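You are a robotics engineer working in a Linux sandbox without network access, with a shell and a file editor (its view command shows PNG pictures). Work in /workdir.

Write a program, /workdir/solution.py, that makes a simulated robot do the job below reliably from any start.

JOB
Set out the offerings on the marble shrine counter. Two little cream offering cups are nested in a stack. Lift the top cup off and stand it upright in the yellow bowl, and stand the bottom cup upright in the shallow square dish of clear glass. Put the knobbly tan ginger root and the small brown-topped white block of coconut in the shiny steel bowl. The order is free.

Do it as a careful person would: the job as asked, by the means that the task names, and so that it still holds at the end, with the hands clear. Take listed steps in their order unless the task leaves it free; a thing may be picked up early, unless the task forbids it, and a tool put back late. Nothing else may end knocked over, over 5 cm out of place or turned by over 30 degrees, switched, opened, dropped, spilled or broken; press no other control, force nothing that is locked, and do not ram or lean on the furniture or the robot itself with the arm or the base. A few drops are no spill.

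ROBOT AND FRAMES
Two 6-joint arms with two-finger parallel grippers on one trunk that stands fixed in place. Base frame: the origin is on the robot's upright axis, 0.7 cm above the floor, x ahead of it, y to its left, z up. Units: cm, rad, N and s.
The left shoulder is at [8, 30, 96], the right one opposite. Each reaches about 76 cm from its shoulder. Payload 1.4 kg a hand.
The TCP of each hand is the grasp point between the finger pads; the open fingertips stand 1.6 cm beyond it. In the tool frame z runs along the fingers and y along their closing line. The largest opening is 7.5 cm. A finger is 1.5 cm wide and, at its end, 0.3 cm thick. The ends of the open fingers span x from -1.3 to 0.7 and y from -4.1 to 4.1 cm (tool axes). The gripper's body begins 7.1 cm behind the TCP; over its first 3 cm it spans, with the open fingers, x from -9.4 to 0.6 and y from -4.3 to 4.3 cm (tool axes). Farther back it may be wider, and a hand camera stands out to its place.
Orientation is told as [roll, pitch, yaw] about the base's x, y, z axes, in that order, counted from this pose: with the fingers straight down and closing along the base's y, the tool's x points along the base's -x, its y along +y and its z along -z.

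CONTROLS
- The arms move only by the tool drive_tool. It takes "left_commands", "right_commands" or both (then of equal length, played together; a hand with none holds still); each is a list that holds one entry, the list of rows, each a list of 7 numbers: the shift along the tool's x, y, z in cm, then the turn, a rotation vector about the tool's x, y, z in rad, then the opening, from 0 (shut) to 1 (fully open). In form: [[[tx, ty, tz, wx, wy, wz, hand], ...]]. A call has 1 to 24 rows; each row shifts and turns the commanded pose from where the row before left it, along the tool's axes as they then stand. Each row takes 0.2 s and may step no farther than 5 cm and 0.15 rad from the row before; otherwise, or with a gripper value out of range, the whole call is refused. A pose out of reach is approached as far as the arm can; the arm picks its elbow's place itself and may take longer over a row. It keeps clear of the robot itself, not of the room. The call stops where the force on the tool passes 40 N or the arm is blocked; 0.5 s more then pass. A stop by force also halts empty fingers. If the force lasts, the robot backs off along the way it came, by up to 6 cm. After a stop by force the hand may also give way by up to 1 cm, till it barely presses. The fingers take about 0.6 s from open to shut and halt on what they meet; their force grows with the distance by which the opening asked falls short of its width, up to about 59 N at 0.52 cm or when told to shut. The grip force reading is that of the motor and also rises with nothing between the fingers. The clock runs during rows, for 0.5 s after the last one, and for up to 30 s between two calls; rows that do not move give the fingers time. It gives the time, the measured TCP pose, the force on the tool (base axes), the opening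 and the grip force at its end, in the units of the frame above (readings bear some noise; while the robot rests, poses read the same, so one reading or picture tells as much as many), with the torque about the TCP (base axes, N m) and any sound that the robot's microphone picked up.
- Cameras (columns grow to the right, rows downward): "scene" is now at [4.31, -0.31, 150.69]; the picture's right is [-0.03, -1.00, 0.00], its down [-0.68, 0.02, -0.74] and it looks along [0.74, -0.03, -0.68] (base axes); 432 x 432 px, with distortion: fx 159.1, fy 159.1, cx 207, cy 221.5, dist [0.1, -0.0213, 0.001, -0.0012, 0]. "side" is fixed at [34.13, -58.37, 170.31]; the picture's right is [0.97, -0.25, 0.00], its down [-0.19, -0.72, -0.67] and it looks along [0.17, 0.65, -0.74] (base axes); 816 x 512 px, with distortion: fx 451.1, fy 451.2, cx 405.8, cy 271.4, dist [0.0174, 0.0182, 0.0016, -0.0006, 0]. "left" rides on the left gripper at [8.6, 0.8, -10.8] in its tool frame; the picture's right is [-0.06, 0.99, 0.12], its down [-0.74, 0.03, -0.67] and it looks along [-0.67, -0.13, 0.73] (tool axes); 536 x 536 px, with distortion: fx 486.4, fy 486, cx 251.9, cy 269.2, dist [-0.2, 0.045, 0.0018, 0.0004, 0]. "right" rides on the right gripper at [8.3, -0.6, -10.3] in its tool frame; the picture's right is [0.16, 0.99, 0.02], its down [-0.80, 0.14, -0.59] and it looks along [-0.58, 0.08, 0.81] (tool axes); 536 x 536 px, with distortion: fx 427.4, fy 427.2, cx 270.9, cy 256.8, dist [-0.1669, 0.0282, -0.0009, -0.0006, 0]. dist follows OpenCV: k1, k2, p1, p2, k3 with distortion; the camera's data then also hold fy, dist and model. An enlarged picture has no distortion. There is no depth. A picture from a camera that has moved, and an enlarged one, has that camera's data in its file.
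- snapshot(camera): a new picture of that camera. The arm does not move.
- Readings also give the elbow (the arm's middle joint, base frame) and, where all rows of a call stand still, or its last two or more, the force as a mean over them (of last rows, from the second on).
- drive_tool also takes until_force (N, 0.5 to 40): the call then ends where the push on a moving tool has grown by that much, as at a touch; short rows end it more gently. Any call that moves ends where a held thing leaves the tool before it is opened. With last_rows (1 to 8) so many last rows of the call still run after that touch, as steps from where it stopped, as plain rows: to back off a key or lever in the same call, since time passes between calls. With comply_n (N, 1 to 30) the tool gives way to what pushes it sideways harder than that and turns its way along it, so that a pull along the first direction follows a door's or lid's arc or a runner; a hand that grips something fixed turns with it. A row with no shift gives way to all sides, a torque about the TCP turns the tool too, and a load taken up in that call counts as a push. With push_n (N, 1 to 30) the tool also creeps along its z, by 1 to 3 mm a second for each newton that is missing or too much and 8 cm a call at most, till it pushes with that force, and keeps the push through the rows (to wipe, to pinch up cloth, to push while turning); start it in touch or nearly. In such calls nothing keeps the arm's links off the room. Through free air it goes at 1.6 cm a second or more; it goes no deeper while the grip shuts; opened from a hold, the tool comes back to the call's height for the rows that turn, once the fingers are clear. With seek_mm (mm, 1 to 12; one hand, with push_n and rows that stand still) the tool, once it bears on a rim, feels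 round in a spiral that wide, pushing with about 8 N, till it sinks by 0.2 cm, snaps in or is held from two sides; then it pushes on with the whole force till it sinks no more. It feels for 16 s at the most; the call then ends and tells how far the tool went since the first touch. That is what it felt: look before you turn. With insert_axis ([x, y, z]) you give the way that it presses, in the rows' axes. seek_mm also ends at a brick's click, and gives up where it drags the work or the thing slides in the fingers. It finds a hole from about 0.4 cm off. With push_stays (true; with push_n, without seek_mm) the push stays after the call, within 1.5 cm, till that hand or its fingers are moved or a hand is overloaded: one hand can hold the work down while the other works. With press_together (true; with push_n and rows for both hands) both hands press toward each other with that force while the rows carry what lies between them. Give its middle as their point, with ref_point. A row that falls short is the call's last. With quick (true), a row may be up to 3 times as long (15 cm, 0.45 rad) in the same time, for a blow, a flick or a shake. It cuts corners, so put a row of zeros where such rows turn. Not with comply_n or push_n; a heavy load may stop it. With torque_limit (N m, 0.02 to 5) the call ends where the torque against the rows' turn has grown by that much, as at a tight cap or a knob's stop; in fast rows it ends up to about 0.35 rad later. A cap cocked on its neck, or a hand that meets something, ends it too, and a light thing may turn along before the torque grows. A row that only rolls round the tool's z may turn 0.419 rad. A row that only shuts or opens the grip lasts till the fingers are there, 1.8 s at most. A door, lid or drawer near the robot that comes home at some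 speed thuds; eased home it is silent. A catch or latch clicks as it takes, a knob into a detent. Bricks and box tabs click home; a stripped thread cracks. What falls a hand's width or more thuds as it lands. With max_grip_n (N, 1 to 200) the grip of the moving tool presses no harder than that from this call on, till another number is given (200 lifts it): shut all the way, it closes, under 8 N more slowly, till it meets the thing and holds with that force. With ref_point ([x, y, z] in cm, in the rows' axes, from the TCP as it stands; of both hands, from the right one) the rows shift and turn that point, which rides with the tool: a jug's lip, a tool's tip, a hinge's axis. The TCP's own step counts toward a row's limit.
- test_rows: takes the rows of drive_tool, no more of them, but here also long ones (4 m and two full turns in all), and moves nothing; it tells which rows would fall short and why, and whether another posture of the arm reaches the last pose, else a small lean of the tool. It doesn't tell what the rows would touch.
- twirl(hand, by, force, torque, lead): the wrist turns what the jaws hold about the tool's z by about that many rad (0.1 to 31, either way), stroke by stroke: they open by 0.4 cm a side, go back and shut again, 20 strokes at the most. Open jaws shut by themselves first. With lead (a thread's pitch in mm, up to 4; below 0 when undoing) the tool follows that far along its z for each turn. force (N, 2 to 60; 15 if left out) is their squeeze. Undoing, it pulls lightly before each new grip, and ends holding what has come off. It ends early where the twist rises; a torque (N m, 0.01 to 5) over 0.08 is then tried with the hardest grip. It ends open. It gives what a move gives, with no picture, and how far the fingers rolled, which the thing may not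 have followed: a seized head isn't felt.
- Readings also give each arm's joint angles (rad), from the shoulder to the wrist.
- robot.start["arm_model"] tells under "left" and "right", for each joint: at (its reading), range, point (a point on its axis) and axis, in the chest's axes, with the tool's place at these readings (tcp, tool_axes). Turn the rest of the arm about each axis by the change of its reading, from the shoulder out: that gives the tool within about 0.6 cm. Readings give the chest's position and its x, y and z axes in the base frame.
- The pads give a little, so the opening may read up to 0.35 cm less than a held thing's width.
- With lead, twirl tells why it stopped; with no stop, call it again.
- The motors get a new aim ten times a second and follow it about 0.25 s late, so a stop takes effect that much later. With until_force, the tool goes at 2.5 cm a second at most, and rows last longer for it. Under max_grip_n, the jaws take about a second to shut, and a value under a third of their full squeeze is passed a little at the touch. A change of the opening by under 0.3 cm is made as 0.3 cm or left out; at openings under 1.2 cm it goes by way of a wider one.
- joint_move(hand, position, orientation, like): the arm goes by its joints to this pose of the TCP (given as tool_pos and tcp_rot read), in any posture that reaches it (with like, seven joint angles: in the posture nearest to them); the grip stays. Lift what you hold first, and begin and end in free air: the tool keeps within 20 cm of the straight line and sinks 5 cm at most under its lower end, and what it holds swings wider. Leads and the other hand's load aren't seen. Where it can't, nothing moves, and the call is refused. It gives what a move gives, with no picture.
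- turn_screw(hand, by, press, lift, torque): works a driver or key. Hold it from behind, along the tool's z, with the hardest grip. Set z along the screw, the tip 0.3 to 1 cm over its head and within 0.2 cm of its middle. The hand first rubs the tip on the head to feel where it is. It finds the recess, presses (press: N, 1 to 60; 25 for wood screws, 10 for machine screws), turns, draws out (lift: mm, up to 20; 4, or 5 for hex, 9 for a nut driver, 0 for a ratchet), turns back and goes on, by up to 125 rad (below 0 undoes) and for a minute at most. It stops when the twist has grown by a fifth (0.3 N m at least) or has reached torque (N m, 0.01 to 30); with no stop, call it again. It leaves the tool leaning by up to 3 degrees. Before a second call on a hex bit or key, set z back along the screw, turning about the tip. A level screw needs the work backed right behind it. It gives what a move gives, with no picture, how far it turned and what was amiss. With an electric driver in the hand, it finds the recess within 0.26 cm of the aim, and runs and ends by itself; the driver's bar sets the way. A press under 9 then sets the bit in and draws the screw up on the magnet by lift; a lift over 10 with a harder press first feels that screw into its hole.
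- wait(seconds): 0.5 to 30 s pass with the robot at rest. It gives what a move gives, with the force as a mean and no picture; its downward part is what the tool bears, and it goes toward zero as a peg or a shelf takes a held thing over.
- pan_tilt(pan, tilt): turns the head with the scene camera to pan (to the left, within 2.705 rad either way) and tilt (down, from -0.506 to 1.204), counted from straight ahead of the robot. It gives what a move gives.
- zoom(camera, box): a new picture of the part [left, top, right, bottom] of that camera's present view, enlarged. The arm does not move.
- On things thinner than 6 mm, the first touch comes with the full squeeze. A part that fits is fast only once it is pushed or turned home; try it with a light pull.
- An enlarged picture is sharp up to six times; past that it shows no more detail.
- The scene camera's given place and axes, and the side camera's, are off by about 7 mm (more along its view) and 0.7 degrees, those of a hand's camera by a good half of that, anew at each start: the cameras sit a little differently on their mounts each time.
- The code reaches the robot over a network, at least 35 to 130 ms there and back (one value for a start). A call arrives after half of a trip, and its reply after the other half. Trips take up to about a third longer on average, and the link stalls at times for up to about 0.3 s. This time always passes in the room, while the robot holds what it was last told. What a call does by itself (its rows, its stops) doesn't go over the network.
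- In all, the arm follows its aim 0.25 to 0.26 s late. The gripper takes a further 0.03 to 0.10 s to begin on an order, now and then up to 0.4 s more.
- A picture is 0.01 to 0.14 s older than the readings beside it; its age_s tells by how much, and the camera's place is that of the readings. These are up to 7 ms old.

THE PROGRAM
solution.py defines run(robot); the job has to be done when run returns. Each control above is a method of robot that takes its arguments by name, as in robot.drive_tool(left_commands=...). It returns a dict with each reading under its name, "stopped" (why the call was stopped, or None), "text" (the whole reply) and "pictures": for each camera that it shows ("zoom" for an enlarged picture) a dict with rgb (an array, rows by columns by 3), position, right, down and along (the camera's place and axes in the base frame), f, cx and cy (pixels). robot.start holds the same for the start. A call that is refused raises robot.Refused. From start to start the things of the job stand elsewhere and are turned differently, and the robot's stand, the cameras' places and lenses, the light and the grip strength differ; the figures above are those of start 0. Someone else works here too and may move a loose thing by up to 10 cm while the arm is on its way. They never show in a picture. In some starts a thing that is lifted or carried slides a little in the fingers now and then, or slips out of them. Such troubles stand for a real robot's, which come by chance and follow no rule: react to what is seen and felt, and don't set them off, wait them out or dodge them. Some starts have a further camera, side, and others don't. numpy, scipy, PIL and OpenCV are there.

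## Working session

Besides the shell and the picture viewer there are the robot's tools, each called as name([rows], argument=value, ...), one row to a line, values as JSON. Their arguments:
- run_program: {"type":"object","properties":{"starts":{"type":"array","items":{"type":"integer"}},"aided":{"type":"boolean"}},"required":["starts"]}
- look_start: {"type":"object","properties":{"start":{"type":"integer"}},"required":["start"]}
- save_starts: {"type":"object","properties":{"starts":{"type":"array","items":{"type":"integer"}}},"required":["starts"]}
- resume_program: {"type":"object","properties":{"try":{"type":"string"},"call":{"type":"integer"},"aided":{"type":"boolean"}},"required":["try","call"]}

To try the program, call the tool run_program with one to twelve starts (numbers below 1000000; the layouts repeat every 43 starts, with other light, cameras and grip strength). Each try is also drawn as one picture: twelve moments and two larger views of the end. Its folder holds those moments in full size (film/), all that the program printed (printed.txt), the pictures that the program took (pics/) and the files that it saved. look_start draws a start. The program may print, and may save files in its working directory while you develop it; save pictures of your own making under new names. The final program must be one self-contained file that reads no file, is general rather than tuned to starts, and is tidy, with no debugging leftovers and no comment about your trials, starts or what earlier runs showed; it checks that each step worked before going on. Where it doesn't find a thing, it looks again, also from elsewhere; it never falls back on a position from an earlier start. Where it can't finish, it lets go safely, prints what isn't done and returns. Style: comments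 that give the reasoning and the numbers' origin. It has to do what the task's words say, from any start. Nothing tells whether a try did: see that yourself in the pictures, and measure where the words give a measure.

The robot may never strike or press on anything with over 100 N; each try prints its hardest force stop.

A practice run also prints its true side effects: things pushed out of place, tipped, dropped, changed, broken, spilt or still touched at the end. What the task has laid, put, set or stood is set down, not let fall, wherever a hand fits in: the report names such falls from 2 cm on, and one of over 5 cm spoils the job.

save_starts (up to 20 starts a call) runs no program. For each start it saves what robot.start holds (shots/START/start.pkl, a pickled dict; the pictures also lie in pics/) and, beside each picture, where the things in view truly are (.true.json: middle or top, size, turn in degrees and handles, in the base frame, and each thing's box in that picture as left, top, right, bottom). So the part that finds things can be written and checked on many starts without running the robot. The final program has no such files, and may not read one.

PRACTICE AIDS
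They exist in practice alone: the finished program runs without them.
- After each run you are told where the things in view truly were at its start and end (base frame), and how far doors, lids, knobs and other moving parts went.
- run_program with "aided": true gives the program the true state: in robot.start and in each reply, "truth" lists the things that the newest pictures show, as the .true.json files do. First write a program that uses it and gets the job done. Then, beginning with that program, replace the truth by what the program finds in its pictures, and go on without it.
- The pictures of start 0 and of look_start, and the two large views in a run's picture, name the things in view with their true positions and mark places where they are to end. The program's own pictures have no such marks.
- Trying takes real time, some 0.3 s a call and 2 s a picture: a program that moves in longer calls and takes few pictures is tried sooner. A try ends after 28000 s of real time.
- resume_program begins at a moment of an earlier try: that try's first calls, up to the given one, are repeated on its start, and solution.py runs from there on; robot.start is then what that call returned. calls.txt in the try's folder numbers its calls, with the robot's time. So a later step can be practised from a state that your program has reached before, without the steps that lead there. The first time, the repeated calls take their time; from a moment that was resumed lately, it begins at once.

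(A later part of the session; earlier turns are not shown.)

```bash
cd /workdir && sed -n 1380,1650p solution.py
```

```text
        scale = np.mean([max(found, key=lambda bowl: bowl.score).scale for found in bowls if found] or [1.0])
        self.counter = find_counter(pictures, yaw, eye - (eye - z) / scale, 8, arms)
        # While the cups are nested, "top cup" stands for the stack and there is no "bottom cup".
        self.things = {kind: Thing(kind, self.counter.middle) for kind in (*VESSELS, *FOODS)}
        self.things["top cup"] = Thing("stack", self.counter.middle)
        self.missing = set(self.things)  # those whose place isn't known, or that are in a hand
        self.ornaments, self.chart, self.first = [], None, None
        self.review(pictures)

    def enlargements(self, middles=np.linspace(-SPAN, SPAN, 6), reach=SURROUND + 1):
        """Enlarged pictures of the stretches of the counter that lie within `reach` cm of these middles."""
        counter, pictures = self.counter, []
        for along in middles:
            corners = [counter.leftward * (along + aside) + counter.inward * depth + counter.z * UP
                       for aside in (-reach, reach) for depth in (counter.front - 6, counter.back + 8)]
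            uv = self.wide.project(np.array(corners)).clip(0, self.wide.rgb.shape[1::-1])
            if np.ptp(uv, axis=0).min() > 12:
                box = np.r_[uv.min(0), uv.max(0)].astype(int).tolist()
                pictures.append(Picture.of(self.robot.zoom(camera="scene", box=box)["pictures"]["zoom"]))
        return pictures

    def known(self, *but):
        return [thing for name, thing in self.things.items() if name not in (*but, *self.missing)]

    def vessel_round(self, thing):
        """The name of the vessel that a thing is in, or None."""
        for name in VESSELS.keys() - self.missing:
            vessel = self.things[name]
            if vessel.shape.radii(vessel.inward(thing.middle)) < vessel.shape.top[-2, 0] - 1:
                return name
        return None

    def is_home(self, name):
        if name not in self.things or name not in HOMES or name in self.missing:
            return False
        return self.vessel_round(self.things[name]) == HOMES[name] and (name in FOODS or self.things[name].upright)

    def review(self, pictures=None, handled=None):
        """Look over the whole counter, with the arms out of the way, and find everything anew.

        A thing that was `handled` but not delivered may now rest in another way, so it is searched for afresh.
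        """
        survey = Survey(pictures or self.enlargements(), self.counter, self.arms, self.first)
        self.first = self.first or survey
        # The best known go first, so that a lost cup isn't taken for its twin.
        order = sorted(self.things, key=lambda name: 0.5 if name == handled else name in self.missing)
        self.missing |= {handled} - {None}
        if "top cup" in self.missing and "bottom cup" in self.things:
            self.check_nesting(survey)
        for name in order:
            if name in self.things:
                self.seek(survey, name)
        self.ornaments = survey.ornaments(self.known())
        self.chart = survey.chart(self.known())

    def glance(self, place, sought=None, but=None):
        """Look past the arm at what stands about a place, for someone may have moved it. Is `sought` seen?"""
        survey = Survey(self.enlargements([place @ self.counter.leftward], 24), self.counter, self.arms, self.first)
        seen = {}
        for name, thing in self.things.items():
            watched = name not in (but, *self.missing) and not self.is_home(name) and survey.edges.shows(thing)
            # The arm's shadow weakens an outline, so here three quarters of the usual score will do.
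            if name == sought or watched and survey.refit(thing).score < 0.75:
                seen[name] = self.seek(survey, name)
                if name in self.missing:
                    raise Setback(f"the {VESSELS.get(name, name)} is no longer where it was")
        return seen.get(sought)

    def check_nesting(self, survey):
        """A top cup that is lost may have dropped back into the other, or have taken it along."""
        def fitted(kind, thing):
            return survey.refit(Thing(kind, thing.place, thing.axes, thing.scale))

        cup = self.things["bottom cup"]
        stacks = [fitted("stack", cup)]
        if max(stacks[0].score, fitted("cup", cup).score) < 1:
            stacks = survey.find("stack", cup.middle, self.known("bottom cup") + self.ornaments)
        stacks = [stack for stack in stacks if stack.score > max(1, fitted("cup", stack).score)]
        if stacks:
            del self.things["bottom cup"]
            self.things["top cup"] = max(stacks, key=lambda stack: stack.score)
            self.missing -= {"top cup", "bottom cup"}

    def candidates(self, survey, name):
        """Lists of matches for a thing: first those at its last place, then those anywhere."""
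        last = self.things[name]
        if name not in self.missing:
            vessel = name in HOMES and self.vessel_round(last)
            yield survey.find_in(last.kind, self.things[vessel]) if vessel else [survey.refit(last)]
        found = survey.find(last.kind, last.middle, self.known(name) + self.ornaments)
        if last.kind in RESTS:
            taken = {self.vessel_round(other) for other in self.known(name) if other.kind == last.kind}
            for vessel in VESSELS.keys() - taken - self.missing:
                found += survey.find_in(last.kind, self.things[vessel])
        # If both cups are lost, a match goes to the one that was last seen nearer to it.
        rivals = [self.things[other] for other in self.missing - {name} if self.things[other].kind == last.kind]
        yield [thing for thing in found
               if all(length(thing.middle - last.middle) < length(thing.middle - rival.middle) for rival in rivals)]

    def seek(self, survey, name):
        """Find a thing anew, and tell whether it is seen. If not, it is missing, unless its place is hidden.

        A score of 1 is enough for a match, and one of 1.1 to look no farther.
        """
        last, found = self.things[name], []

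        def merit(thing):  # a match as and where the thing was counts for more than a stray one
            expected = thing.upright == last.upright and length(thing.middle - last.middle) < 2
            return thing.score + 0.25 * (expected and name not in self.missing) - 0.1 * (not thing.upright)

        for matches in self.candidates(survey, name):
            found += matches
            if any(thing.score > 1.1 for thing in found):
                break
        best = max(found, key=merit, default=None)
        # A bowl's wall may hide what is behind it, and a food that was let go in it; a cup in it must show.
        excused = (name not in self.missing and not (last.kind == "cup" and self.vessel_round(last))
                   and not survey.edges.shows(last, self.known(name)))
        if best and (best.score > 1.1 if excused else merit(best) > 1):
            self.things[name] = best
            self.missing.discard(name)
            return True
        if not excused:
            self.missing.add(name)
        return False

    def spots_in_home(self, name, arm):
        """Places for a thing on its vessel's floor, and what each costs."""
        home = self.things[HOMES[name]]
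        way = bearing(home.place - arm.base)
        if name in FOODS:  # to one side, so that both lie on the floor; in a far bowl, on the near slope
            short, aside = combinations((-1.2, 0, 1.2, 2.2, 3.0, 3.6, 4.2), (-1.6, 0, 1.6))
            costs = 0.05 * short ** 2 + 1.2 * ((aside == 0) & (short < 2))
        else:
            room = home.shape.top[1, 0] * home.scale - SHAPES["cup"].wall[0, 0]
            short, aside = combinations(np.array([-0.5, -0.25, 0, 0.25, 0.5, 0.75, 0.95]) * room, [0.0])
            costs = 3 * (short / room) ** 2
        spots = (home.at_height(home.shape.floor) - short[:, None] * heading(way)
                 + aside[:, None] * heading(way + np.pi / 2))
        return spots, costs

    def reach_to(self, places):
        return np.min([length((places - arm.base - arm.shift) * LEVEL) for arm in self.arms], 0)

    def spots_for_bowl(self, name, origin, step):
        """Places for a bowl `step` cm before its origin, and what each costs: they are to be near and roomy."""
        bowl = self.things[name]
        spots = origin - step * heading(self.counter.yaw + np.radians(np.arange(-60, 61, 15)))
        rims = (bowl.rim()[:, None] + spots - bowl.place) * LEVEL + (self.counter.z + 1) * UP
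        gaps = np.min([other.distance(rims) for other in self.known(name) + self.ornaments], (0, 1))
        return spots, 2 * self.reach_to(spots) + np.maximum(4 - gaps, 0) ** 2

    def free_spots(self, arms, near):
        """Bare places on the counter, in the head's view, that these arms reach well, and what each costs."""
        counter, obstacles = self.counter, self.known() + self.ornaments
        # They stay about the things of the job, for a white ornament farther off may have gone unnoticed.
        ends = [thing.place @ counter.leftward for thing in self.things.values()]
        along, depth = combinations(np.arange(min(ends) - 15, max(ends) + 15, 2.5),
                                    np.arange(counter.front + 6, counter.back - 6, 2.5))
        spots = along[:, None] * counter.leftward + depth[:, None] * counter.inward + counter.z * UP
        sight_lines = spots + np.linspace(0, 10, 4)[:, None, None] * unit(self.wide.position - spots)
        gaps = np.min([thing.distance(sight_lines) for thing in obstacles], (0, 1))
        costs = 0.01 * length(spots - near) + np.maximum(5.5 - gaps, 0) ** 2
        for arm in arms:
            axes = orientation(bearing(spots - arm.base), 42 * DEGREE)
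            costs += Planner(arm, counter, obstacles).strain(spots + 2.2 * UP, axes, FULL_OPENING).clip(0, 30)
            costs += (np.maximum(length(spots - arm.base) - 50, 0) / 6) ** 2
        best = np.argsort(costs)[:4]
        return spots[best], costs[best]


class Job:
    """The steps of the work. One arm moves at a time, while the other is folded."""

    def __init__(self, robot):
        self.arms = [Arm(robot, hand) for hand in SIDES]
        self.troubles = Setback, robot.Refused
        for arm in self.arms:
            # The hands start below the top and near its edge: they come straight up, then fold.
            position, axes = arm.pose()
            raised = np.array([min(position[0], 37.5), position[1], max(position[2], 100.5)])
            arm.follow([arm.joints(raised, axes), arm.folded()])
        self.scene = Scene(robot, self.arms)
        self.drawn = set()  # bowls that were drawn nearer, and may come no farther
        self.taken = set()  # things that were taken up and not yet set down, even if they fell into their vessel

    def planner(self, arm, *but):
        return Planner(arm, self.scene.counter, self.scene.known(*but) + self.scene.ornaments)

    def confirm(self, arm, name, doubt=0.35):
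        """Look from the hand: is the thing within about `doubt` cm of its place? If so, that is refined.

        Gives None where the counter's edge or another thing hides it, so that the hand can't tell.
        """
        edges, thing = arm.look(self.scene.chart), self.scene.things[name]
        eye = edges.picture.position
        if eye[2] < self.scene.counter.z:
            return None
        nearer = [other for other in self.scene.known(name, "glass")
                  if length(other.middle - eye) - other.shape.radius < length(thing.middle - eye)]
        yaw = 0.08 if thing.kind in FOODS or not thing.upright else 0.02 * thing.shape.square
        seen = Edges(edges.picture, edges.hidden | covered(edges.picture, nearer)).fit(
            thing, shift=(doubt, doubt, 0.1), twist=(0, 0, yaw), soft=6)
        # Veins alone match under a third of an outline; of a part of one, they may match half.
        if not Edges(edges.picture, ~edges.picture.valid).shows(thing, nearer) and seen.score < 0.55:
            return None
        if seen.score < 0.33:
            return False
        too_high = (seen.place - thing.place) * UP  # it stands on the counter, so this is the hand's error
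        arm.shift = arm.shift - too_high
        self.scene.things[name] = seen.moved(-too_high)
        return True

    def sight(self, arm, name, doubt):
        """A thing's place as the hand's camera refines it; the step ends if the thing has gone."""
        if self.confirm(arm, name, doubt) is False:
            raise Setback(f"the {VESSELS.get(name, name)} is no longer where it was")
        return self.scene.things[name]

    def pick(self, arm, name, grasp, spots):
        """Take a thing up, with a grasp that suits the spots where it is to go."""
        scene = self.scene
        arm.opening = FULL_OPENING
        self.planner(arm).go_to_see(grasp.position + 7 * UP, grasp.axes, 7)
        offset = grasp.position - scene.things[name].place
        thing = self.sight(arm, name, 0.35)
        scene.glance(grasp.position, but=name)
        grasp = self.planner(arm, name).transfer(thing, *spots)[1] or grasp._replace(position=thing.place + offset)
        arm.opening = grasp.opening
        self.planner(arm).go(arm.nearest(grasp.position + 3.2 * up_the_pads(grasp.axes), grasp.axes))
        thing = self.pinch(arm, name, grasp, grasp.position - thing.place)
        position, axes = arm.pose()
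        scene.things[name] = lifted(thing)
        scene.missing.add(name)
        self.taken.add(name)
        if thing.kind == "stack":
            scene.things["bottom cup"] = Thing("cup", thing.place, thing.axes, thing.scale)
            self.part_cups(arm)
        arm.follow([arm.nearest(position + rise * UP, axes) for rise in (2, 4.2)], pace=1.0)  # over a cup's rim
        arm.look(scene.chart)

    def pinch(self, arm, name, grasp, offset):
        """Come down to `offset` from the thing's place, by sight, and shut the fingers. Gives the thing."""
        thing = self.sight(arm, name, 0.25)
        for _ in range(5):
            if arm.held:
                arm.release()
            for _ in range(4):
                arm.settle(arm.nearest(thing.place + offset, grasp.axes))
                # From down here the camera sees the flat foods edge-on, which tells little but their height.
                thing = self.sight(arm, name, 0.05 if name in FOODS else 0.15)
                if length(thing.place + offset - arm.pose()[0]) < (0.25 if thing.kind == "stack" else 0.35):
                    break
            if not arm.take(lifted(thing), grasp.width):
                raise Setback(f"the fingers missed the {name}")
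            if thing.kind != "stack" or self.holds_top_cup(arm, thing):
                break
        return thing

    def holds_top_cup(self, arm, stack):
        """Are the shut fingertips seen well below the top rim, yet not past the other, 1.2 cm below it?

        The arm may tremble by half a centimetre while the fingers move. The tips' last millimetre is rounded off.
        """
        position, axes = arm.pose()
        picture = arm.photo().moved(position, axes)
        seen = Edges(picture, ~picture.valid).fit(stack, (0.25, 0.25, 0.3), (0.03, 0.03, 0), soft=5)
        return 0.7 < (seen.at_height(4.8) - position - axes @ CORNER)[2] < 1.3

    def part_cups(self, arm):
        """Nested cups cling, and jam anew if they tilt. So the top one rises in three small stages, till its
```

```bash
cd /workdir && sed -n 1650,1900p solution.py
```

```text
        """Nested cups cling, and jam anew if they tilt. So the top one rises in three small stages, till its
        foot is at the other's rim, and halts at each till the other is seen to stand on the counter."""
        (position, axes), lower = arm.pose(), self.scene.things["bottom cup"]
        for rise in (0.8, 1.6, 2.5):
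            for _ in range(8):
                arm.settle(arm.nearest(position + rise * UP, axes), 0.2, 4)
                arm.pause(2.5)
                picture = arm.photo().moved(*arm.pose())
                edges = Edges(picture, ~picture.valid)
                seen = max((edges.fit(lower.moved(height * UP), (0.25, 0.25, 0.1), (0.04, 0.04, 0), soft=4)
                            for height in np.arange(0, rise + 0.1, 0.4)), key=lambda cup: cup.score)
                # A cup that hangs askew, or has slid aside, matches no better than the veins do.
                plain = seen.score > 0.38
                # A clinging cup has risen with the hand; the fit's errors grow as the camera rises.
                clings = plain and seen.middle[2] > lower.middle[2] + 0.22 + 0.13 * rise
                if plain and not clings and seen.axes[2, 2] > np.cos(2 * rise * DEGREE):
                    break
            if clings or arm.pose()[0][2] < position[2] + rise - 0.6:  # a hand that lags so far proves nothing
                arm.settle(arm.nearest(position, axes), 0.2, 2)
                arm.release()
                raise Setback("the cups don't come apart")

    def landing(self, arm, spots):
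        landing = self.planner(arm).landing(arm.held, arm.width(), *spots)
        if landing.position is None:
            raise Setback(f"the {arm.hand} hand can't set its load down there")
        return landing

    def bring_home(self, arm, name):
        """Carry the load over its vessel, checking from before it and from above that it is still there."""
        scene, home = self.scene, HOMES[name]
        last_seen = np.full(3, np.inf)
        for rise in (1, 3, 5, 7):  # from higher up, the load hides less of the vessel
            landing, vessel = self.landing(arm, scene.spots_in_home(name, arm)), scene.things[home]
            self.planner(arm).go_to_see(landing.above + rise * UP, landing.axes, 11)
            seen = self.confirm(arm, home) or scene.glance(vessel.place, home)
            if not seen or length(scene.things[home].place - vessel.place) > 1.5:
                continue
            # From above, little of the vessel may be in view; then a second look from here decides.
            unmoved, last_seen = length(scene.things[home].place - last_seen) < 1, scene.things[home].place
            self.planner(arm).go(arm.nearest(landing.above, landing.axes))
            if self.confirm(arm, home, 0.25) or unmoved:
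                return self.set_down(arm, name, self.landing(arm, scene.spots_in_home(name, arm)))
        raise Setback(f"the {VESSELS[home]} is no longer where it was")

    def put_on_counter(self, arm, name, spots):
        landing = self.landing(arm, spots)
        self.planner(arm).go(arm.nearest(landing.above + UP, landing.axes))
        arm.look(self.scene.chart)
        self.set_down(arm, name, self.landing(arm, spots))

    def set_down(self, arm, name, landing):
        """Lower the load, let go and rise.

        A cup is lowered till it is felt to stand. The bowls are light and tip if their wall is pressed, so
        a food, or a cup whose stand the hand can't reach, is taken to its place by sight alone.
        """
        arm.settle(arm.nearest(landing.position + 1.2 * UP, landing.axes), 0.2, 2)
        if name in FOODS or landing.fall > 0.5:
            arm.settle(arm.nearest(landing.position + 0.1 * UP, landing.axes), 0.2, 2)
        else:
            arm.touch_down(landing.position, landing.axes, 0.3 if landing.fall else 1.5)
        self.scene.things[name] = arm.load().levelled(landing.spot[2])
        self.scene.missing.discard(name)
        self.taken.discard(name)
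        arm.release()
        way_up = np.linspace(arm.pose()[0], landing.above, 3)[1:]
        arm.follow([arm.nearest(place, landing.axes) for place in way_up], pace=1.2)

    def plan(self, name):
        """The grasp and the arm for a thing, and the spots on the counter if it is to halt there first."""
        scene, thing = self.scene, self.scene.things[name]
        first, last = (min(self.arms, key=lambda arm: length(end.place - arm.base))
                       for end in (thing, scene.things[HOMES[name]]))

        def option(arm, start, halt=None, surcharge=0.0):
            cost, grasp = self.planner(arm, name).transfer(start, *(halt or scene.spots_in_home(name, arm)))
            return cost + surcharge, grasp, arm, halt

        if name in FOODS or thing.upright:
            options = [option(arm, thing) for arm in self.arms]
            if min(cost for cost, *_ in options) > HALT:
                # The arm that is nearer to the thing may pass it to the one that is nearer to its vessel.
                halt, load = scene.free_spots({first, last}, thing.place), lifted(thing)
                onward = option(last, load.moved(halt[0][0] - load.underside))[0]
                if thing.kind == "stack":  # it has to come off in any case, to free the bottom cup
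                    onward = min(onward, 99)
                options.append(option(first, thing, halt, onward + HALT))
        else:  # near its shoulder and the counter's edge, a hand can tilt most either way to stand a cup up
            options = [option(arm, thing, scene.free_spots([arm], arm.base), HALT * (arm is not last))
                       for arm in self.arms]
        _, grasp, arm, halt = min(options, key=lambda plan: plan[0])
        if not grasp:
            raise Setback(f"there is no way to take the {name}")
        return grasp, arm, halt

    def move(self, name):
        """Take a thing home, or a step toward it, and see from the head how that went."""
        grasp, arm, halt = self.plan(name)
        scene, delivered = self.scene, False
        try:
            self.pick(arm, name, grasp, halt or scene.spots_in_home(name, arm))
            if halt:
                self.put_on_counter(arm, name, halt)
            else:
                self.bring_home(arm, name)
                delivered = True
        except self.troubles as trouble:
            print(f"Moving the {name}: {trouble}.")
            if name in scene.missing:  # the search for it begins under the hand
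                scene.things[name] = scene.things[name].moved(arm.pose()[0] - scene.things[name].middle)
            self.back_off(arm, name)
        self.fold(arm)
        scene.review(handled=None if delivered else name)

    def draw_bowl(self, name):
        """Draw a bowl nearer, yet not out of its place. The pinch shifts it by up to a centimetre."""
        origin = self.scene.things[name].place
        for step in (3.3, 2.3, 1.3):
            self.move_bowl(name, self.scene.spots_for_bowl(name, origin, step))
            if name not in self.drawn or length(self.scene.things[name].place - origin) < ASTRAY:
                break

    def move_bowl(self, name, spots):
        """Take a bowl by its rim to one of these spots, and see from the head how that went."""
        def option(arm):
            return *self.planner(arm, name).haul(self.scene.things[name], *spots), arm

        _, poses, arm = min(map(option, self.arms), key=lambda plan: plan[0])
        if not poses:
            raise Setback("no hand gets at its rim")
        try:
            arm.opening = RIM_OPENING
            for back in (15, 6):  # from the first it can point down at the marble; the second is a last check
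                self.planner(arm).go_to_see(poses[0][0] + 4 * UP, poses[0][1], back)
                bowl = self.sight(arm, name, 0.35)
            self.scene.glance(bowl.place, but=name)
            poses = option(arm)[1]  # only now is the hand's error known
            if not poses:
                raise Setback(f"the {arm.hand} hand doesn't get at its rim")
            self.haul(arm, poses)
            self.drawn.add(name)
        except self.troubles as trouble:
            print(f"Moving the {VESSELS[name]}: {trouble}.")
            self.back_off(arm, name)
        self.fold(arm)
        self.scene.review()

    def haul(self, arm, poses):
        """Pinch a bowl's rim at the first of these poses, and take it through the others a centimetre up."""
        position, axes = poses[0]
        self.planner(arm).go(arm.nearest(position + 4 * up_the_pads(axes), axes))
        arm.settle(arm.nearest(position, axes), 0.25, 3)
        try:
            arm.grip(0)
            if not 0.1 < arm.width() < 2:  # the wall and its curve keep the pads about half a centimetre apart
                raise Setback("the fingers missed its rim")
            sag = (arm.pose()[0] - position) * UP  # the arm gives as it takes the weight, and so grips deeper
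            arm.follow([arm.nearest(place + sag + UP, axes) for place, axes in poses], pace=0.7)
            # Untrimmed, for a hand that presses the bowl down would jerk it as the fingers open.
            arm.follow([arm.nearest(poses[-1][0] + sag, poses[-1][1])], pace=0.7)
        finally:
            arm.release(RIM_OPENING)
            position, axes = arm.pose()
            arm.follow([arm.nearest(position + rise * up_the_pads(axes), axes) for rise in (2, 4)], pace=1.2)

    def back_off(self, arm, name):
        """Leave a step that failed: set the load down on bare marble, and rise over all that is loose."""
        for _ in range(2):
            if arm.held:
                with contextlib.suppress(*self.troubles):
                    self.put_on_counter(arm, name, self.scene.free_spots([arm], arm.pose()[0]))
        with contextlib.suppress(*self.troubles):
            if arm.held:
                arm.release()
            position, axes = arm.pose()
            rise = max(self.scene.counter.z + 11 - position[2], 0)
            arm.follow([arm.nearest(position + share * rise * UP, axes) for share in (0.3, 0.6, 1)], 1.5)

    def fold(self, arm):
        """Bring an arm out of the head's view and the other arm's way."""
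        for _ in range(3):
            with contextlib.suppress(*self.troubles):
                self.planner(arm).go(arm.folded())
                break
            self.back_off(arm, None)
        arm.rest()

    def search(self, names):
        """Look again for things that aren't seen: from the head, then all round from each hand."""
        scene = self.scene
        scene.review()
        for arm in self.arms:
            for aside in (-50, 0, 50):  # a hand's camera spans 60 degrees
                if names & scene.missing:
                    survey = self.hand_survey(arm, scene.counter.yaw + SIDES[arm.hand] * aside * DEGREE)
                    for name in names & scene.missing:
                        scene.seek(survey, name)
            self.fold(arm)
        if lost := sorted(VESSELS.get(name, name) for name in names & scene.missing):
            raise Setback(f"no camera shows the {' or the '.join(lost)}")

    def hand_survey(self, arm, yaw):
        """The counter as a hand sees it toward this heading, from a height that clears all but the pagodas."""
        counter = self.scene.counter
        post = arm.base * LEVEL + 33 * counter.inward + (counter.z + 18) * UP
        arm.opening = FULL_OPENING
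        self.planner(arm).go(arm.nearest(post, orientation(yaw, 30 * DEGREE)))
        edges = arm.look(self.scene.chart)
        grazing = slant(unit(edges.picture.rays(edges.picture.pixels()))) > 62 * DEGREE
        edges.picture.valid = ~grow(edges.hidden | grazing, 6)
        return Survey([edges.picture], counter, [other for other in self.arms if other is not arm])

    def work(self):
        """Move whatever isn't set down at home, the least tried first, so that one can make room for another."""
        scene, tries = self.scene, dict.fromkeys([*HOMES, *BOWLS], 0)
        while ready := [name for name in HOMES if name in scene.things and tries[name] < TRIES
                        and (name in self.taken or not scene.is_home(name))]:
            name = min(ready, key=tries.get)
            home = HOMES[name]
            movable = home in BOWLS and home not in self.drawn and tries[home] < TRIES // 3
            try:
                if lost := {name, home} & scene.missing:
                    self.search(lost)
                elif movable and scene.reach_to(scene.things[home].place) > FAR:
                    self.draw_bowl(name := home)
                else:
                    self.move(name)
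                tries[name] += 1
            except self.troubles as trouble:
                print(f"Moving the {VESSELS.get(name, name)}: {trouble}.")
                tries[name] += TRIES // 3  # nothing was moved, so a fourth such try would tell nothing new
                for arm in self.arms:
                    self.fold(arm)
                scene.review()
        for name, home in HOMES.items():
            if not scene.is_home(name):
                how = "lying" if name in FOODS else "upright"
                print(f"Not done: the {name} isn't seen {how} in the {VESSELS[home]}.")
            elif name in self.taken:
                print(f"Not done as asked: the {name} fell into the {VESSELS[home]}, and wasn't set down.")


def run(robot):
    try:
        job = Job(robot)
    except (Setback, robot.Refused) as trouble:
        print(f"Nothing is done, for the counter couldn't be looked over: {trouble}.")
    else:
        job.work()
```

run_program(starts=[316,317,318,319,320,321,322,323])

```text
start 316: the program ran to its end; ended at 244 s after 160 calls; force stops 0; side effects: none; picture: runs/099_start316/film.png
truly, at the start (base frame, cm): offering cup middle [31.3, -57.2, 98.0], turned 128.0 degrees; yellow dish middle [36.5, -66.3, 98.1], turned 21.0 degrees; offering cup middle [31.3, -57.2, 96.8], turned 128.0 degrees; glass ashtray middle [9.0, -82.6, 96.4], turned 5.0 degrees; fresh ginger root middle [52.4, -42.8, 96.1], turned 146.0 degrees; weighing bowl middle [48.8, -54.1, 97.8], turned 116.0 degrees; dried coconut piece middle [62.1, -46.0, 95.8], turned 126.0 degrees; pagoda ornament middle [28.7, -81.8, 110.4], turned 153.0 degrees
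truly, at the end (base frame, cm): offering cup middle [36.8, -66.3, 97.2], turned 127.0 degrees; yellow dish middle [36.5, -66.2, 98.1], turned 21.0 degrees; offering cup middle [9.1, -83.5, 97.8], turned 90.0 degrees; glass ashtray middle [9.0, -82.6, 96.4], turned 5.0 degrees; fresh ginger root middle [48.9, -55.0, 96.5], turned 94.0 degrees; weighing bowl middle [48.9, -54.4, 97.8], turned 116.0 degrees; dried coconut piece middle [50.5, -53.3, 97.5], turned -148.0 degrees

start 317: the program ran to its end; ended at 359 s after 237 calls; force stops 0; side effects: fresh ginger root was let fall 3 cm into its place; picture: runs/099_start317/film.png
truly, at the start (base frame, cm): offering cup middle [59.3, -8.9, 97.0], turned 177.0 degrees; yellow dish middle [59.3, -21.7, 97.1], turned -94.0 degrees; offering cup middle [59.3, -8.9, 95.8], turned 177.0 degrees; glass ashtray middle [55.6, -41.8, 95.3], turned 64.0 degrees; fresh ginger root middle [56.6, 16.1, 95.1], turned 82.0 degrees; weighing bowl middle [75.8, 10.7, 96.8], turned -40.0 degrees; dried coconut piece middle [63.5, 36.1, 94.8], turned 144.0 degrees; incense bowl middle [68.0, 48.5, 98.5], turned 170.0 degrees; pagoda ornament middle [72.9, -32.2, 109.4], turned 179.0 degrees; pagoda ornament middle [78.5, 32.3, 106.4], turned 131.0 degrees
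truly, at the end (base frame, cm): offering cup middle [59.7, -21.7, 96.2], turned 155.0 degrees; yellow dish middle [59.3, -21.7, 97.1], turned -94.0 degrees; offering cup middle [56.0, -42.2, 96.7], turned 138.0 degrees; glass ashtray middle [55.6, -41.8, 95.3], turned 64.0 degrees; fresh ginger root middle [71.4, 10.9, 95.5], turned 137.0 degrees; weighing bowl middle [72.8, 10.7, 96.8], turned -35.0 degrees; dried coconut piece middle [70.9, 10.9, 97.4], turned 175.0 degrees

start 318: the program ran to its end; ended at 253 s after 170 calls; force stops 0; side effects: fresh ginger root was let fall 2 cm into its place; picture: runs/099_start318/film.png
truly, at the start (base frame, cm): offering cup middle [53.5, -3.2, 98.6], turned 177.0 degrees; yellow dish middle [50.3, -15.1, 98.7], turned 7.0 degrees; offering cup middle [53.5, -3.2, 97.4], turned 177.0 degrees; glass ashtray middle [54.3, -32.3, 96.9], turned 111.0 degrees; fresh ginger root middle [59.7, 31.0, 96.7], turned -143.0 degrees; weighing bowl middle [68.5, 15.6, 98.4], turned 170.0 degrees; dried coconut piece middle [51.8, 35.3, 96.4], turned 138.0 degrees; incense bowl middle [60.3, 54.4, 100.2], turned 175.0 degrees; pagoda ornament middle [71.6, 32.2, 108.5], turned 155.0 degrees; pagoda ornament middle [72.6, -30.2, 110.8], turned -177.0 degrees
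truly, at the end (base frame, cm): offering cup middle [50.8, -15.2, 97.8], turned 164.0 degrees; yellow dish middle [50.3, -15.1, 98.7], turned 6.0 degrees; offering cup middle [54.4, -32.2, 98.3], turned 176.0 degrees; glass ashtray middle [54.3, -32.3, 96.9], turned 111.0 degrees; fresh ginger root middle [69.6, 17.1, 97.3], turned 160.0 degrees; weighing bowl middle [68.6, 15.5, 98.4], turned 170.0 degrees; dried coconut piece middle [68.2, 14.3, 96.8], turned 158.0 degrees

start 319: the program ran to its end; ended at 253 s after 160 calls; force stops 0; side effects: none; picture: runs/099_start319/film.png
truly, at the start (base frame, cm): offering cup middle [50.4, -9.1, 97.1], turned 180.0 degrees; yellow dish middle [60.0, -16.1, 97.2], turned -176.0 degrees; offering cup middle [50.4, -9.1, 95.9], turned 180.0 degrees; glass ashtray middle [53.6, -31.0, 95.4], turned 9.0 degrees; fresh ginger root middle [50.7, 27.1, 95.2], turned -97.0 degrees; weighing bowl middle [61.5, -0.1, 96.9], turned -172.0 degrees; dried coconut piece middle [58.5, 29.4, 94.9], turned 124.0 degrees; incense bowl middle [56.1, 46.7, 98.6], turned -178.0 degrees; pagoda ornament middle [69.8, -35.1, 109.1], turned -179.0 degrees; pagoda ornament middle [70.6, 33.5, 105.6], turned -160.0 degrees
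truly, at the end (base frame, cm): offering cup middle [60.2, -16.2, 96.3], turned 168.0 degrees; yellow dish middle [60.0, -16.1, 97.2], turned -176.0 degrees; offering cup middle [54.3, -31.2, 96.8], turned 152.0 degrees; glass ashtray middle [53.6, -31.0, 95.4], turned 9.0 degrees; fresh ginger root middle [62.2, -0.6, 95.6], turned 142.0 degrees; weighing bowl middle [61.5, -0.1, 96.9], turned -173.0 degrees; dried coconut piece middle [61.1, -2.0, 96.8], turned 28.0 degrees

start 320: the program ran to its end; ended at 277 s after 181 calls; force stops 0; side effects: none; picture: runs/099_start320/film.png
truly, at the start (base frame, cm): offering cup middle [56.5, -1.1, 98.2], turned -174.0 degrees; yellow dish middle [65.2, -13.2, 98.3], turned -169.0 degrees; offering cup middle [56.5, -1.1, 97.0], turned -174.0 degrees; glass ashtray middle [64.6, -35.9, 96.5], turned 11.0 degrees; fresh ginger root middle [57.1, 42.1, 96.3], turned 168.0 degrees; weighing bowl middle [68.8, 16.5, 98.0], turned 10.0 degrees; dried coconut piece middle [55.4, 25.4, 96.0], turned -60.0 degrees; incense bowl middle [54.0, 57.1, 99.8], turned -169.0 degrees; pagoda ornament middle [76.6, -26.3, 110.1], turned 134.0 degrees; pagoda ornament middle [68.3, 36.5, 107.7], turned 178.0 degrees; pagoda ornament middle [77.1, -47.1, 115.9], turned 144.0 degrees
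truly, at the end (base frame, cm): offering cup middle [65.5, -13.0, 97.4], turned 172.0 degrees; yellow dish middle [65.2, -13.2, 98.3], turned -169.0 degrees; offering cup middle [65.6, -36.0, 97.9], turned 164.0 degrees; glass ashtray middle [64.6, -35.9, 96.5], turned 11.0 degrees; fresh ginger root middle [68.5, 18.4, 96.7], turned -172.0 degrees; weighing bowl middle [68.8, 16.5, 98.0], turned 11.0 degrees; dried coconut piece middle [69.0, 15.4, 96.4], turned -1.0 degrees
Moving the bottom cup: the bottom cup is no longer where it was.

start 321: the program ran to its end; ended at 267 s after 164 calls; force stops 0; side effects: none; picture: runs/099_start321/film.png
truly, at the start (base frame, cm): offering cup middle [60.1, 2.0, 98.9], turned -174.0 degrees; yellow dish middle [73.0, -3.4, 99.0], turned 106.0 degrees; offering cup middle [60.1, 2.0, 97.7], turned -174.0 degrees; glass ashtray middle [60.2, -28.7, 97.2], turned 72.0 degrees; fresh ginger root middle [62.4, 37.5, 97.0], turned 153.0 degrees; weighing bowl middle [56.9, 16.4, 98.7], turned -112.0 degrees; dried coconut piece middle [53.7, 38.6, 96.7], turned 8.0 degrees; incense bowl middle [58.0, 59.2, 100.4], turned 148.0 degrees; pagoda ornament middle [79.3, -15.5, 110.9], turned -179.0 degrees
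truly, at the end (base frame, cm): offering cup middle [71.7, -4.3, 98.1], turned 172.0 degrees; yellow dish middle [72.9, -3.6, 99.0], turned 107.0 degrees; offering cup middle [61.1, -28.9, 98.6], turned 151.0 degrees; glass ashtray middle [60.2, -28.7, 97.2], turned 72.0 degrees; fresh ginger root middle [57.6, 17.0, 97.4], turned -163.0 degrees; weighing bowl middle [57.0, 16.4, 98.7], turned -112.0 degrees; dried coconut piece middle [57.7, 14.7, 98.3], turned -58.0 degrees

start 322: the program ran to its end; ended at 254 s after 177 calls; force stops 0; side effects: none; picture: runs/099_start322/film.png
truly, at the start (base frame, cm): offering cup middle [59.6, -9.5, 98.4], turned 179.0 degrees; yellow dish middle [60.2, -22.4, 98.4], turned -143.0 degrees; offering cup middle [59.6, -9.5, 97.2], turned 179.0 degrees; glass ashtray middle [58.5, -39.3, 96.7], turned 167.0 degrees; fresh ginger root middle [68.8, 19.1, 96.5], turned 86.0 degrees; weighing bowl middle [68.2, 5.1, 98.2], turned -60.0 degrees; dried coconut piece middle [62.5, 28.1, 96.2], turned 49.0 degrees; incense bowl middle [64.2, 46.5, 99.9], turned 161.0 degrees; pagoda ornament middle [73.3, -29.7, 111.4], turned 146.0 degrees; pagoda ornament middle [75.9, 28.9, 107.5], turned 149.0 degrees
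truly, at the end (base frame, cm): offering cup middle [60.7, -22.4, 97.6], turned 166.0 degrees; yellow dish middle [60.2, -22.4, 98.4], turned -143.0 degrees; offering cup middle [58.5, -39.5, 98.1], turned 149.0 degrees; glass ashtray middle [58.5, -39.3, 96.7], turned 167.0 degrees; fresh ginger root middle [69.9, 5.0, 97.2], turned 101.0 degrees; weighing bowl middle [68.2, 5.0, 98.2], turned -60.0 degrees; dried coconut piece middle [67.3, 3.3, 97.4], turned -43.0 degrees

start 323: the program ran to its end; ended at 305 s after 209 calls; force stops 0; side effects: fresh ginger root was let fall 3 cm into its place; picture: runs/099_start323/film.png
truly, at the start (base frame, cm): offering cup middle [63.8, -3.9, 98.0], turned -179.0 degrees; yellow dish middle [69.3, -14.7, 98.1], turned 91.0 degrees; offering cup middle [63.8, -3.9, 96.9], turned -179.0 degrees; glass ashtray middle [64.4, -32.4, 96.4], turned -95.0 degrees; fresh ginger root middle [61.5, 19.3, 96.2], turned -170.0 degrees; weighing bowl middle [76.3, 12.2, 97.9], turned -111.0 degrees; dried coconut piece middle [63.5, 27.2, 95.9], turned 131.0 degrees; incense bowl middle [66.9, 52.0, 99.6], turned 171.0 degrees; pagoda ornament middle [77.7, 38.7, 108.1], turned -171.0 degrees; pagoda ornament middle [80.7, -28.7, 109.7], turned -175.0 degrees
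truly, at the end (base frame, cm): offering cup middle [69.2, -14.9, 97.3], turned 170.0 degrees; yellow dish middle [69.3, -14.7, 98.1], turned 91.0 degrees; offering cup middle [64.8, -32.5, 97.8], turned 153.0 degrees; glass ashtray middle [64.4, -32.4, 96.4], turned -95.0 degrees; fresh ginger root middle [74.6, 14.6, 96.6], turned 157.0 degrees; weighing bowl middle [73.4, 12.9, 97.9], turned -114.0 degrees; dried coconut piece middle [72.3, 12.2, 96.3], turned 127.0 degrees
```

View /workdir/runs/099_start317/film.png

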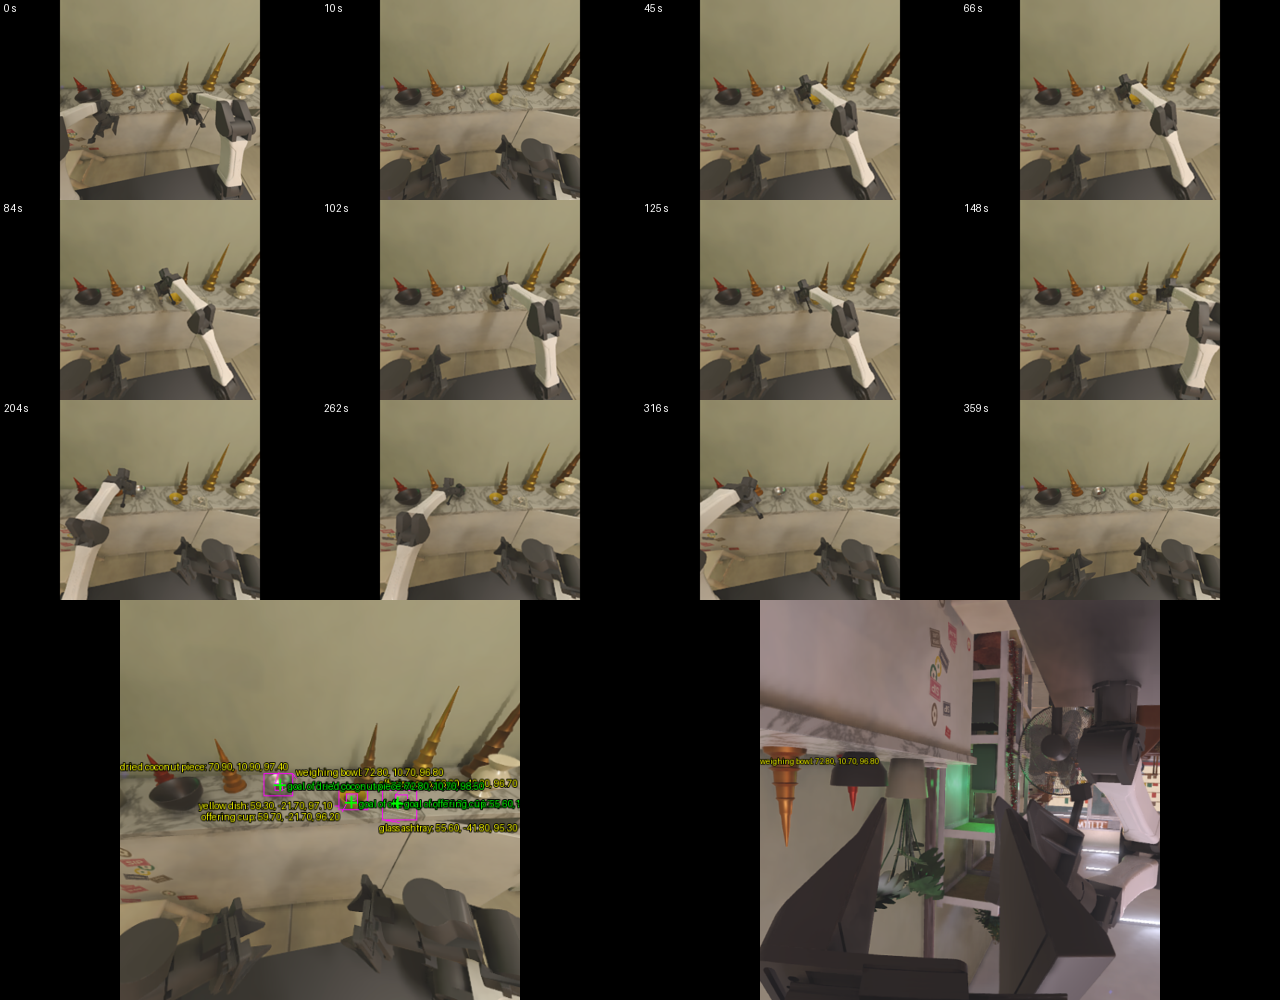

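run_program(starts=[324,325,326,327,328,329,330,331])

```text
start 324: the program ran to its end; ended at 323 s after 213 calls; force stops 0; side effects: fresh ginger root was let fall 2 cm into its place; picture: runs/100_start324/film.png
truly, at the start (base frame, cm): offering cup middle [60.3, -0.5, 98.7], turned -177.0 degrees; yellow dish middle [73.5, -3.8, 98.8], turned 17.0 degrees; offering cup middle [60.3, -0.5, 97.5], turned -177.0 degrees; glass ashtray middle [64.1, -26.9, 97.0], turned 60.0 degrees; fresh ginger root middle [61.5, 37.1, 96.8], turned -91.0 degrees; weighing bowl middle [71.3, 12.4, 98.5], turned -103.0 degrees; dried coconut piece middle [63.6, 24.8, 96.5], turned -162.0 degrees; incense bowl middle [62.3, 55.8, 100.3], turned -162.0 degrees; pagoda ornament middle [77.5, 40.8, 107.2], turned 145.0 degrees; pagoda ornament middle [79.4, -19.2, 111.7], turned 176.0 degrees
truly, at the end (base frame, cm): offering cup middle [71.6, -5.4, 97.9], turned 177.0 degrees; yellow dish middle [71.2, -5.3, 98.8], turned 17.0 degrees; offering cup middle [64.2, -26.9, 98.4], turned 156.0 degrees; glass ashtray middle [64.1, -26.9, 97.0], turned 60.0 degrees; fresh ginger root middle [72.3, 11.9, 97.2], turned -63.0 degrees; weighing bowl middle [71.0, 12.4, 98.5], turned -104.0 degrees; dried coconut piece middle [69.7, 14.0, 98.3], turned 137.0 degrees

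start 325: the program ran to its end; ended at 268 s after 174 calls; force stops 0; side effects: none; picture: runs/100_start325/film.png
truly, at the start (base frame, cm): offering cup middle [58.9, -4.8, 97.4], turned -173.0 degrees; yellow dish middle [61.0, -15.3, 97.5], turned -72.0 degrees; offering cup middle [58.9, -4.8, 96.3], turned -173.0 degrees; glass ashtray middle [65.7, -34.9, 95.8], turned 77.0 degrees; fresh ginger root middle [56.9, 24.5, 95.6], turned -65.0 degrees; weighing bowl middle [54.0, 9.5, 97.2], turned 108.0 degrees; dried coconut piece middle [49.6, 35.4, 95.3], turned 49.0 degrees; incense bowl middle [57.9, 52.1, 99.0], turned -166.0 degrees; pagoda ornament middle [70.5, 33.5, 106.8], turned -135.0 degrees; pagoda ornament middle [79.3, -19.8, 109.7], turned 155.0 degrees
truly, at the end (base frame, cm): offering cup middle [61.2, -15.2, 96.7], turned -166.0 degrees; yellow dish middle [61.0, -15.3, 97.5], turned -72.0 degrees; offering cup middle [66.0, -34.8, 97.2], turned -156.0 degrees; glass ashtray middle [65.7, -34.9, 95.8], turned 77.0 degrees; fresh ginger root middle [55.0, 8.3, 96.0], turned -95.0 degrees; weighing bowl middle [54.0, 9.3, 97.2], turned 107.0 degrees; dried coconut piece middle [51.7, 10.5, 96.4], turned 67.0 degrees

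start 326: the program ran to its end; ended at 252 s after 170 calls; force stops 0; side effects: none; picture: runs/100_start326/film.png
truly, at the start (base frame, cm): offering cup middle [54.7, 0.8, 98.9], turned -175.0 degrees; yellow dish middle [55.5, -12.5, 99.0], turned 123.0 degrees; offering cup middle [54.7, 0.8, 97.8], turned -175.0 degrees; glass ashtray middle [70.3, -32.4, 97.3], turned 179.0 degrees; fresh ginger root middle [50.2, 36.7, 97.1], turned -75.0 degrees; weighing bowl middle [59.2, 13.0, 98.8], turned 18.0 degrees; dried coconut piece middle [59.2, 34.4, 96.8], turned -84.0 degrees; incense bowl middle [54.0, 59.1, 100.5], turned 155.0 degrees; pagoda ornament middle [70.8, 36.0, 107.4], turned -179.0 degrees
truly, at the end (base frame, cm): offering cup middle [55.7, -12.4, 98.2], turned 172.0 degrees; yellow dish middle [55.5, -12.5, 99.0], turned 123.0 degrees; offering cup middle [70.3, -32.2, 98.7], turned 155.0 degrees; glass ashtray middle [70.3, -32.4, 97.3], turned 179.0 degrees; fresh ginger root middle [59.9, 11.6, 97.5], turned -75.0 degrees; weighing bowl middle [59.4, 12.4, 98.8], turned 18.0 degrees; dried coconut piece middle [60.2, 10.1, 99.4], turned -137.0 degrees

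start 327: the program ran to its end; ended at 332 s after 198 calls; force stops 0; side effects: none; picture: runs/100_start327/film.png
truly, at the start (base frame, cm): offering cup middle [54.4, -0.7, 98.0], turned -177.0 degrees; yellow dish middle [56.3, -12.0, 98.0], turned 135.0 degrees; offering cup middle [54.4, -0.7, 96.8], turned -177.0 degrees; glass ashtray middle [58.7, -35.2, 96.3], turned 80.0 degrees; fresh ginger root middle [47.0, 21.8, 96.1], turned 93.0 degrees; weighing bowl middle [67.5, 8.5, 97.8], turned 27.0 degrees; dried coconut piece middle [57.0, 45.8, 95.8], turned 178.0 degrees; incense bowl middle [57.1, 56.6, 99.5], turned 172.0 degrees; pagoda ornament middle [69.9, 35.1, 106.9], turned -176.0 degrees; pagoda ornament middle [73.1, -26.9, 109.4], turned -165.0 degrees
truly, at the end (base frame, cm): offering cup middle [61.6, -20.4, 97.2], turned 175.0 degrees; yellow dish middle [61.4, -20.5, 98.0], turned 136.0 degrees; offering cup middle [59.6, -35.8, 97.7], turned 139.0 degrees; glass ashtray middle [58.7, -35.2, 96.3], turned 80.0 degrees; fresh ginger root middle [67.9, 9.1, 96.5], turned 148.0 degrees; weighing bowl middle [67.4, 8.6, 97.8], turned 26.0 degrees; dried coconut piece middle [70.4, 8.7, 97.9], turned 88.0 degrees
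Moving the top cup: the yellow bowl is no longer where it was.

start 328: the program ran to its end; ended at 234 s after 160 calls; force stops 0; side effects: none; picture: runs/100_start328/film.png
truly, at the start (base frame, cm): offering cup middle [38.9, 11.1, 98.8], turned -180.0 degrees; yellow dish middle [41.1, -5.5, 98.8], turned 60.0 degrees; offering cup middle [38.9, 11.1, 97.6], turned -180.0 degrees; glass ashtray middle [37.1, -22.7, 97.0], turned 167.0 degrees; fresh ginger root middle [49.1, 54.7, 96.9], turned -67.0 degrees; weighing bowl middle [52.3, 16.2, 98.6], turned -90.0 degrees; dried coconut piece middle [49.0, 41.5, 96.6], turned 33.0 degrees; offering vase middle [41.9, -60.9, 104.7], turned 127.0 degrees; pagoda ornament middle [58.2, 49.3, 107.4], turned -180.0 degrees; pagoda ornament middle [56.6, -38.0, 114.8], turned 139.0 degrees; incense bowl middle [42.6, 67.3, 100.3], turned -176.0 degrees; pagoda ornament middle [56.7, -16.7, 110.9], turned -150.0 degrees
truly, at the end (base frame, cm): offering cup middle [41.2, -5.6, 98.0], turned 166.0 degrees; yellow dish middle [41.1, -5.5, 98.8], turned 60.0 degrees; offering cup middle [36.9, -22.9, 98.4], turned 144.0 degrees; glass ashtray middle [37.1, -22.7, 97.0], turned 167.0 degrees; fresh ginger root middle [52.8, 16.3, 97.3], turned 147.0 degrees; weighing bowl middle [52.2, 16.2, 98.6], turned -91.0 degrees; dried coconut piece middle [50.2, 16.4, 98.3], turned -7.0 degrees; pagoda ornament middle [56.7, -16.7, 110.9], turned -150.0 degrees

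start 329: the program ran to its end; ended at 276 s after 187 calls; force stops 0; side effects: fresh ginger root was let fall 3 cm into its place; picture: runs/100_start329/film.png
truly, at the start (base frame, cm): offering cup middle [57.8, 1.3, 97.2], turned -179.0 degrees; yellow dish middle [63.0, -18.5, 97.3], turned -89.0 degrees; offering cup middle [57.8, 1.3, 96.0], turned -179.0 degrees; glass ashtray middle [55.4, -33.4, 95.5], turned 65.0 degrees; fresh ginger root middle [54.5, 23.3, 95.3], turned 98.0 degrees; weighing bowl middle [74.2, 17.0, 97.0], turned 26.0 degrees; dried coconut piece middle [53.1, 34.4, 95.0], turned -53.0 degrees; incense bowl middle [61.3, 58.6, 98.7], turned 156.0 degrees
truly, at the end (base frame, cm): offering cup middle [63.1, -18.5, 96.4], turned 160.0 degrees; yellow dish middle [63.0, -18.5, 97.3], turned -89.0 degrees; offering cup middle [55.4, -33.7, 96.9], turned 143.0 degrees; glass ashtray middle [55.4, -33.4, 95.5], turned 65.0 degrees; fresh ginger root middle [74.7, 16.3, 95.7], turned -170.0 degrees; weighing bowl middle [73.7, 16.8, 97.0], turned 29.0 degrees; dried coconut piece middle [71.6, 16.3, 96.7], turned 13.0 degrees

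start 330: the program ran to its end; ended at 312 s after 215 calls; force stops 0; side effects: none; picture: runs/100_start330/film.png
truly, at the start (base frame, cm): offering cup middle [54.9, -11.6, 98.3], turned 179.0 degrees; yellow dish middle [66.7, -18.9, 98.4], turned 12.0 degrees; offering cup middle [54.9, -11.6, 97.1], turned 179.0 degrees; glass ashtray middle [54.9, -33.4, 96.7], turned -70.0 degrees; fresh ginger root middle [60.5, 28.2, 96.4], turned -21.0 degrees; weighing bowl middle [54.8, 1.5, 98.1], turned 137.0 degrees; dried coconut piece middle [66.3, 15.9, 96.1], turned 59.0 degrees; incense bowl middle [60.7, 44.4, 99.9], turned -153.0 degrees
truly, at the end (base frame, cm): offering cup middle [68.6, -27.1, 97.5], turned 162.0 degrees; yellow dish middle [67.8, -27.0, 98.4], turned 13.0 degrees; offering cup middle [55.7, -33.5, 98.1], turned 154.0 degrees; glass ashtray middle [54.9, -33.4, 96.7], turned -70.0 degrees; fresh ginger root middle [54.2, 0.2, 96.8], turned -68.0 degrees; weighing bowl middle [54.8, 1.4, 98.1], turned 137.0 degrees; dried coconut piece middle [56.3, 2.1, 97.2], turned 108.0 degrees
Moving the top cup: the yellow bowl is no longer where it was.

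start 331: the program ran to its end; ended at 259 s after 166 calls; force stops 0; side effects: fresh ginger root was let fall 4 cm into its place; picture: runs/100_start331/film.png
truly, at the start (base frame, cm): offering cup middle [56.6, -9.3, 97.2], turned 175.0 degrees; yellow dish middle [54.1, -28.7, 97.2], turned -20.0 degrees; offering cup middle [56.6, -9.3, 96.0], turned 175.0 degrees; glass ashtray middle [54.0, -42.9, 95.4], turned 84.0 degrees; fresh ginger root middle [53.7, 20.0, 95.3], turned -174.0 degrees; weighing bowl middle [71.2, 5.0, 97.0], turned -85.0 degrees; dried coconut piece middle [63.5, 25.0, 95.0], turned 2.0 degrees; incense bowl middle [65.5, 47.9, 98.7], turned 146.0 degrees; pagoda ornament middle [77.2, 30.4, 105.7], turned -178.0 degrees; pagoda ornament middle [68.2, -32.4, 108.4], turned -155.0 degrees
truly, at the end (base frame, cm): offering cup middle [54.2, -28.8, 96.4], turned 154.0 degrees; yellow dish middle [54.1, -28.7, 97.2], turned -20.0 degrees; offering cup middle [54.5, -43.0, 96.8], turned 138.0 degrees; glass ashtray middle [54.0, -42.9, 95.4], turned 84.0 degrees; fresh ginger root middle [71.3, 5.3, 95.7], turned 112.0 degrees; weighing bowl middle [70.9, 5.2, 97.0], turned -85.0 degrees; dried coconut piece middle [69.4, 4.1, 96.0], turned -52.0 degrees
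```

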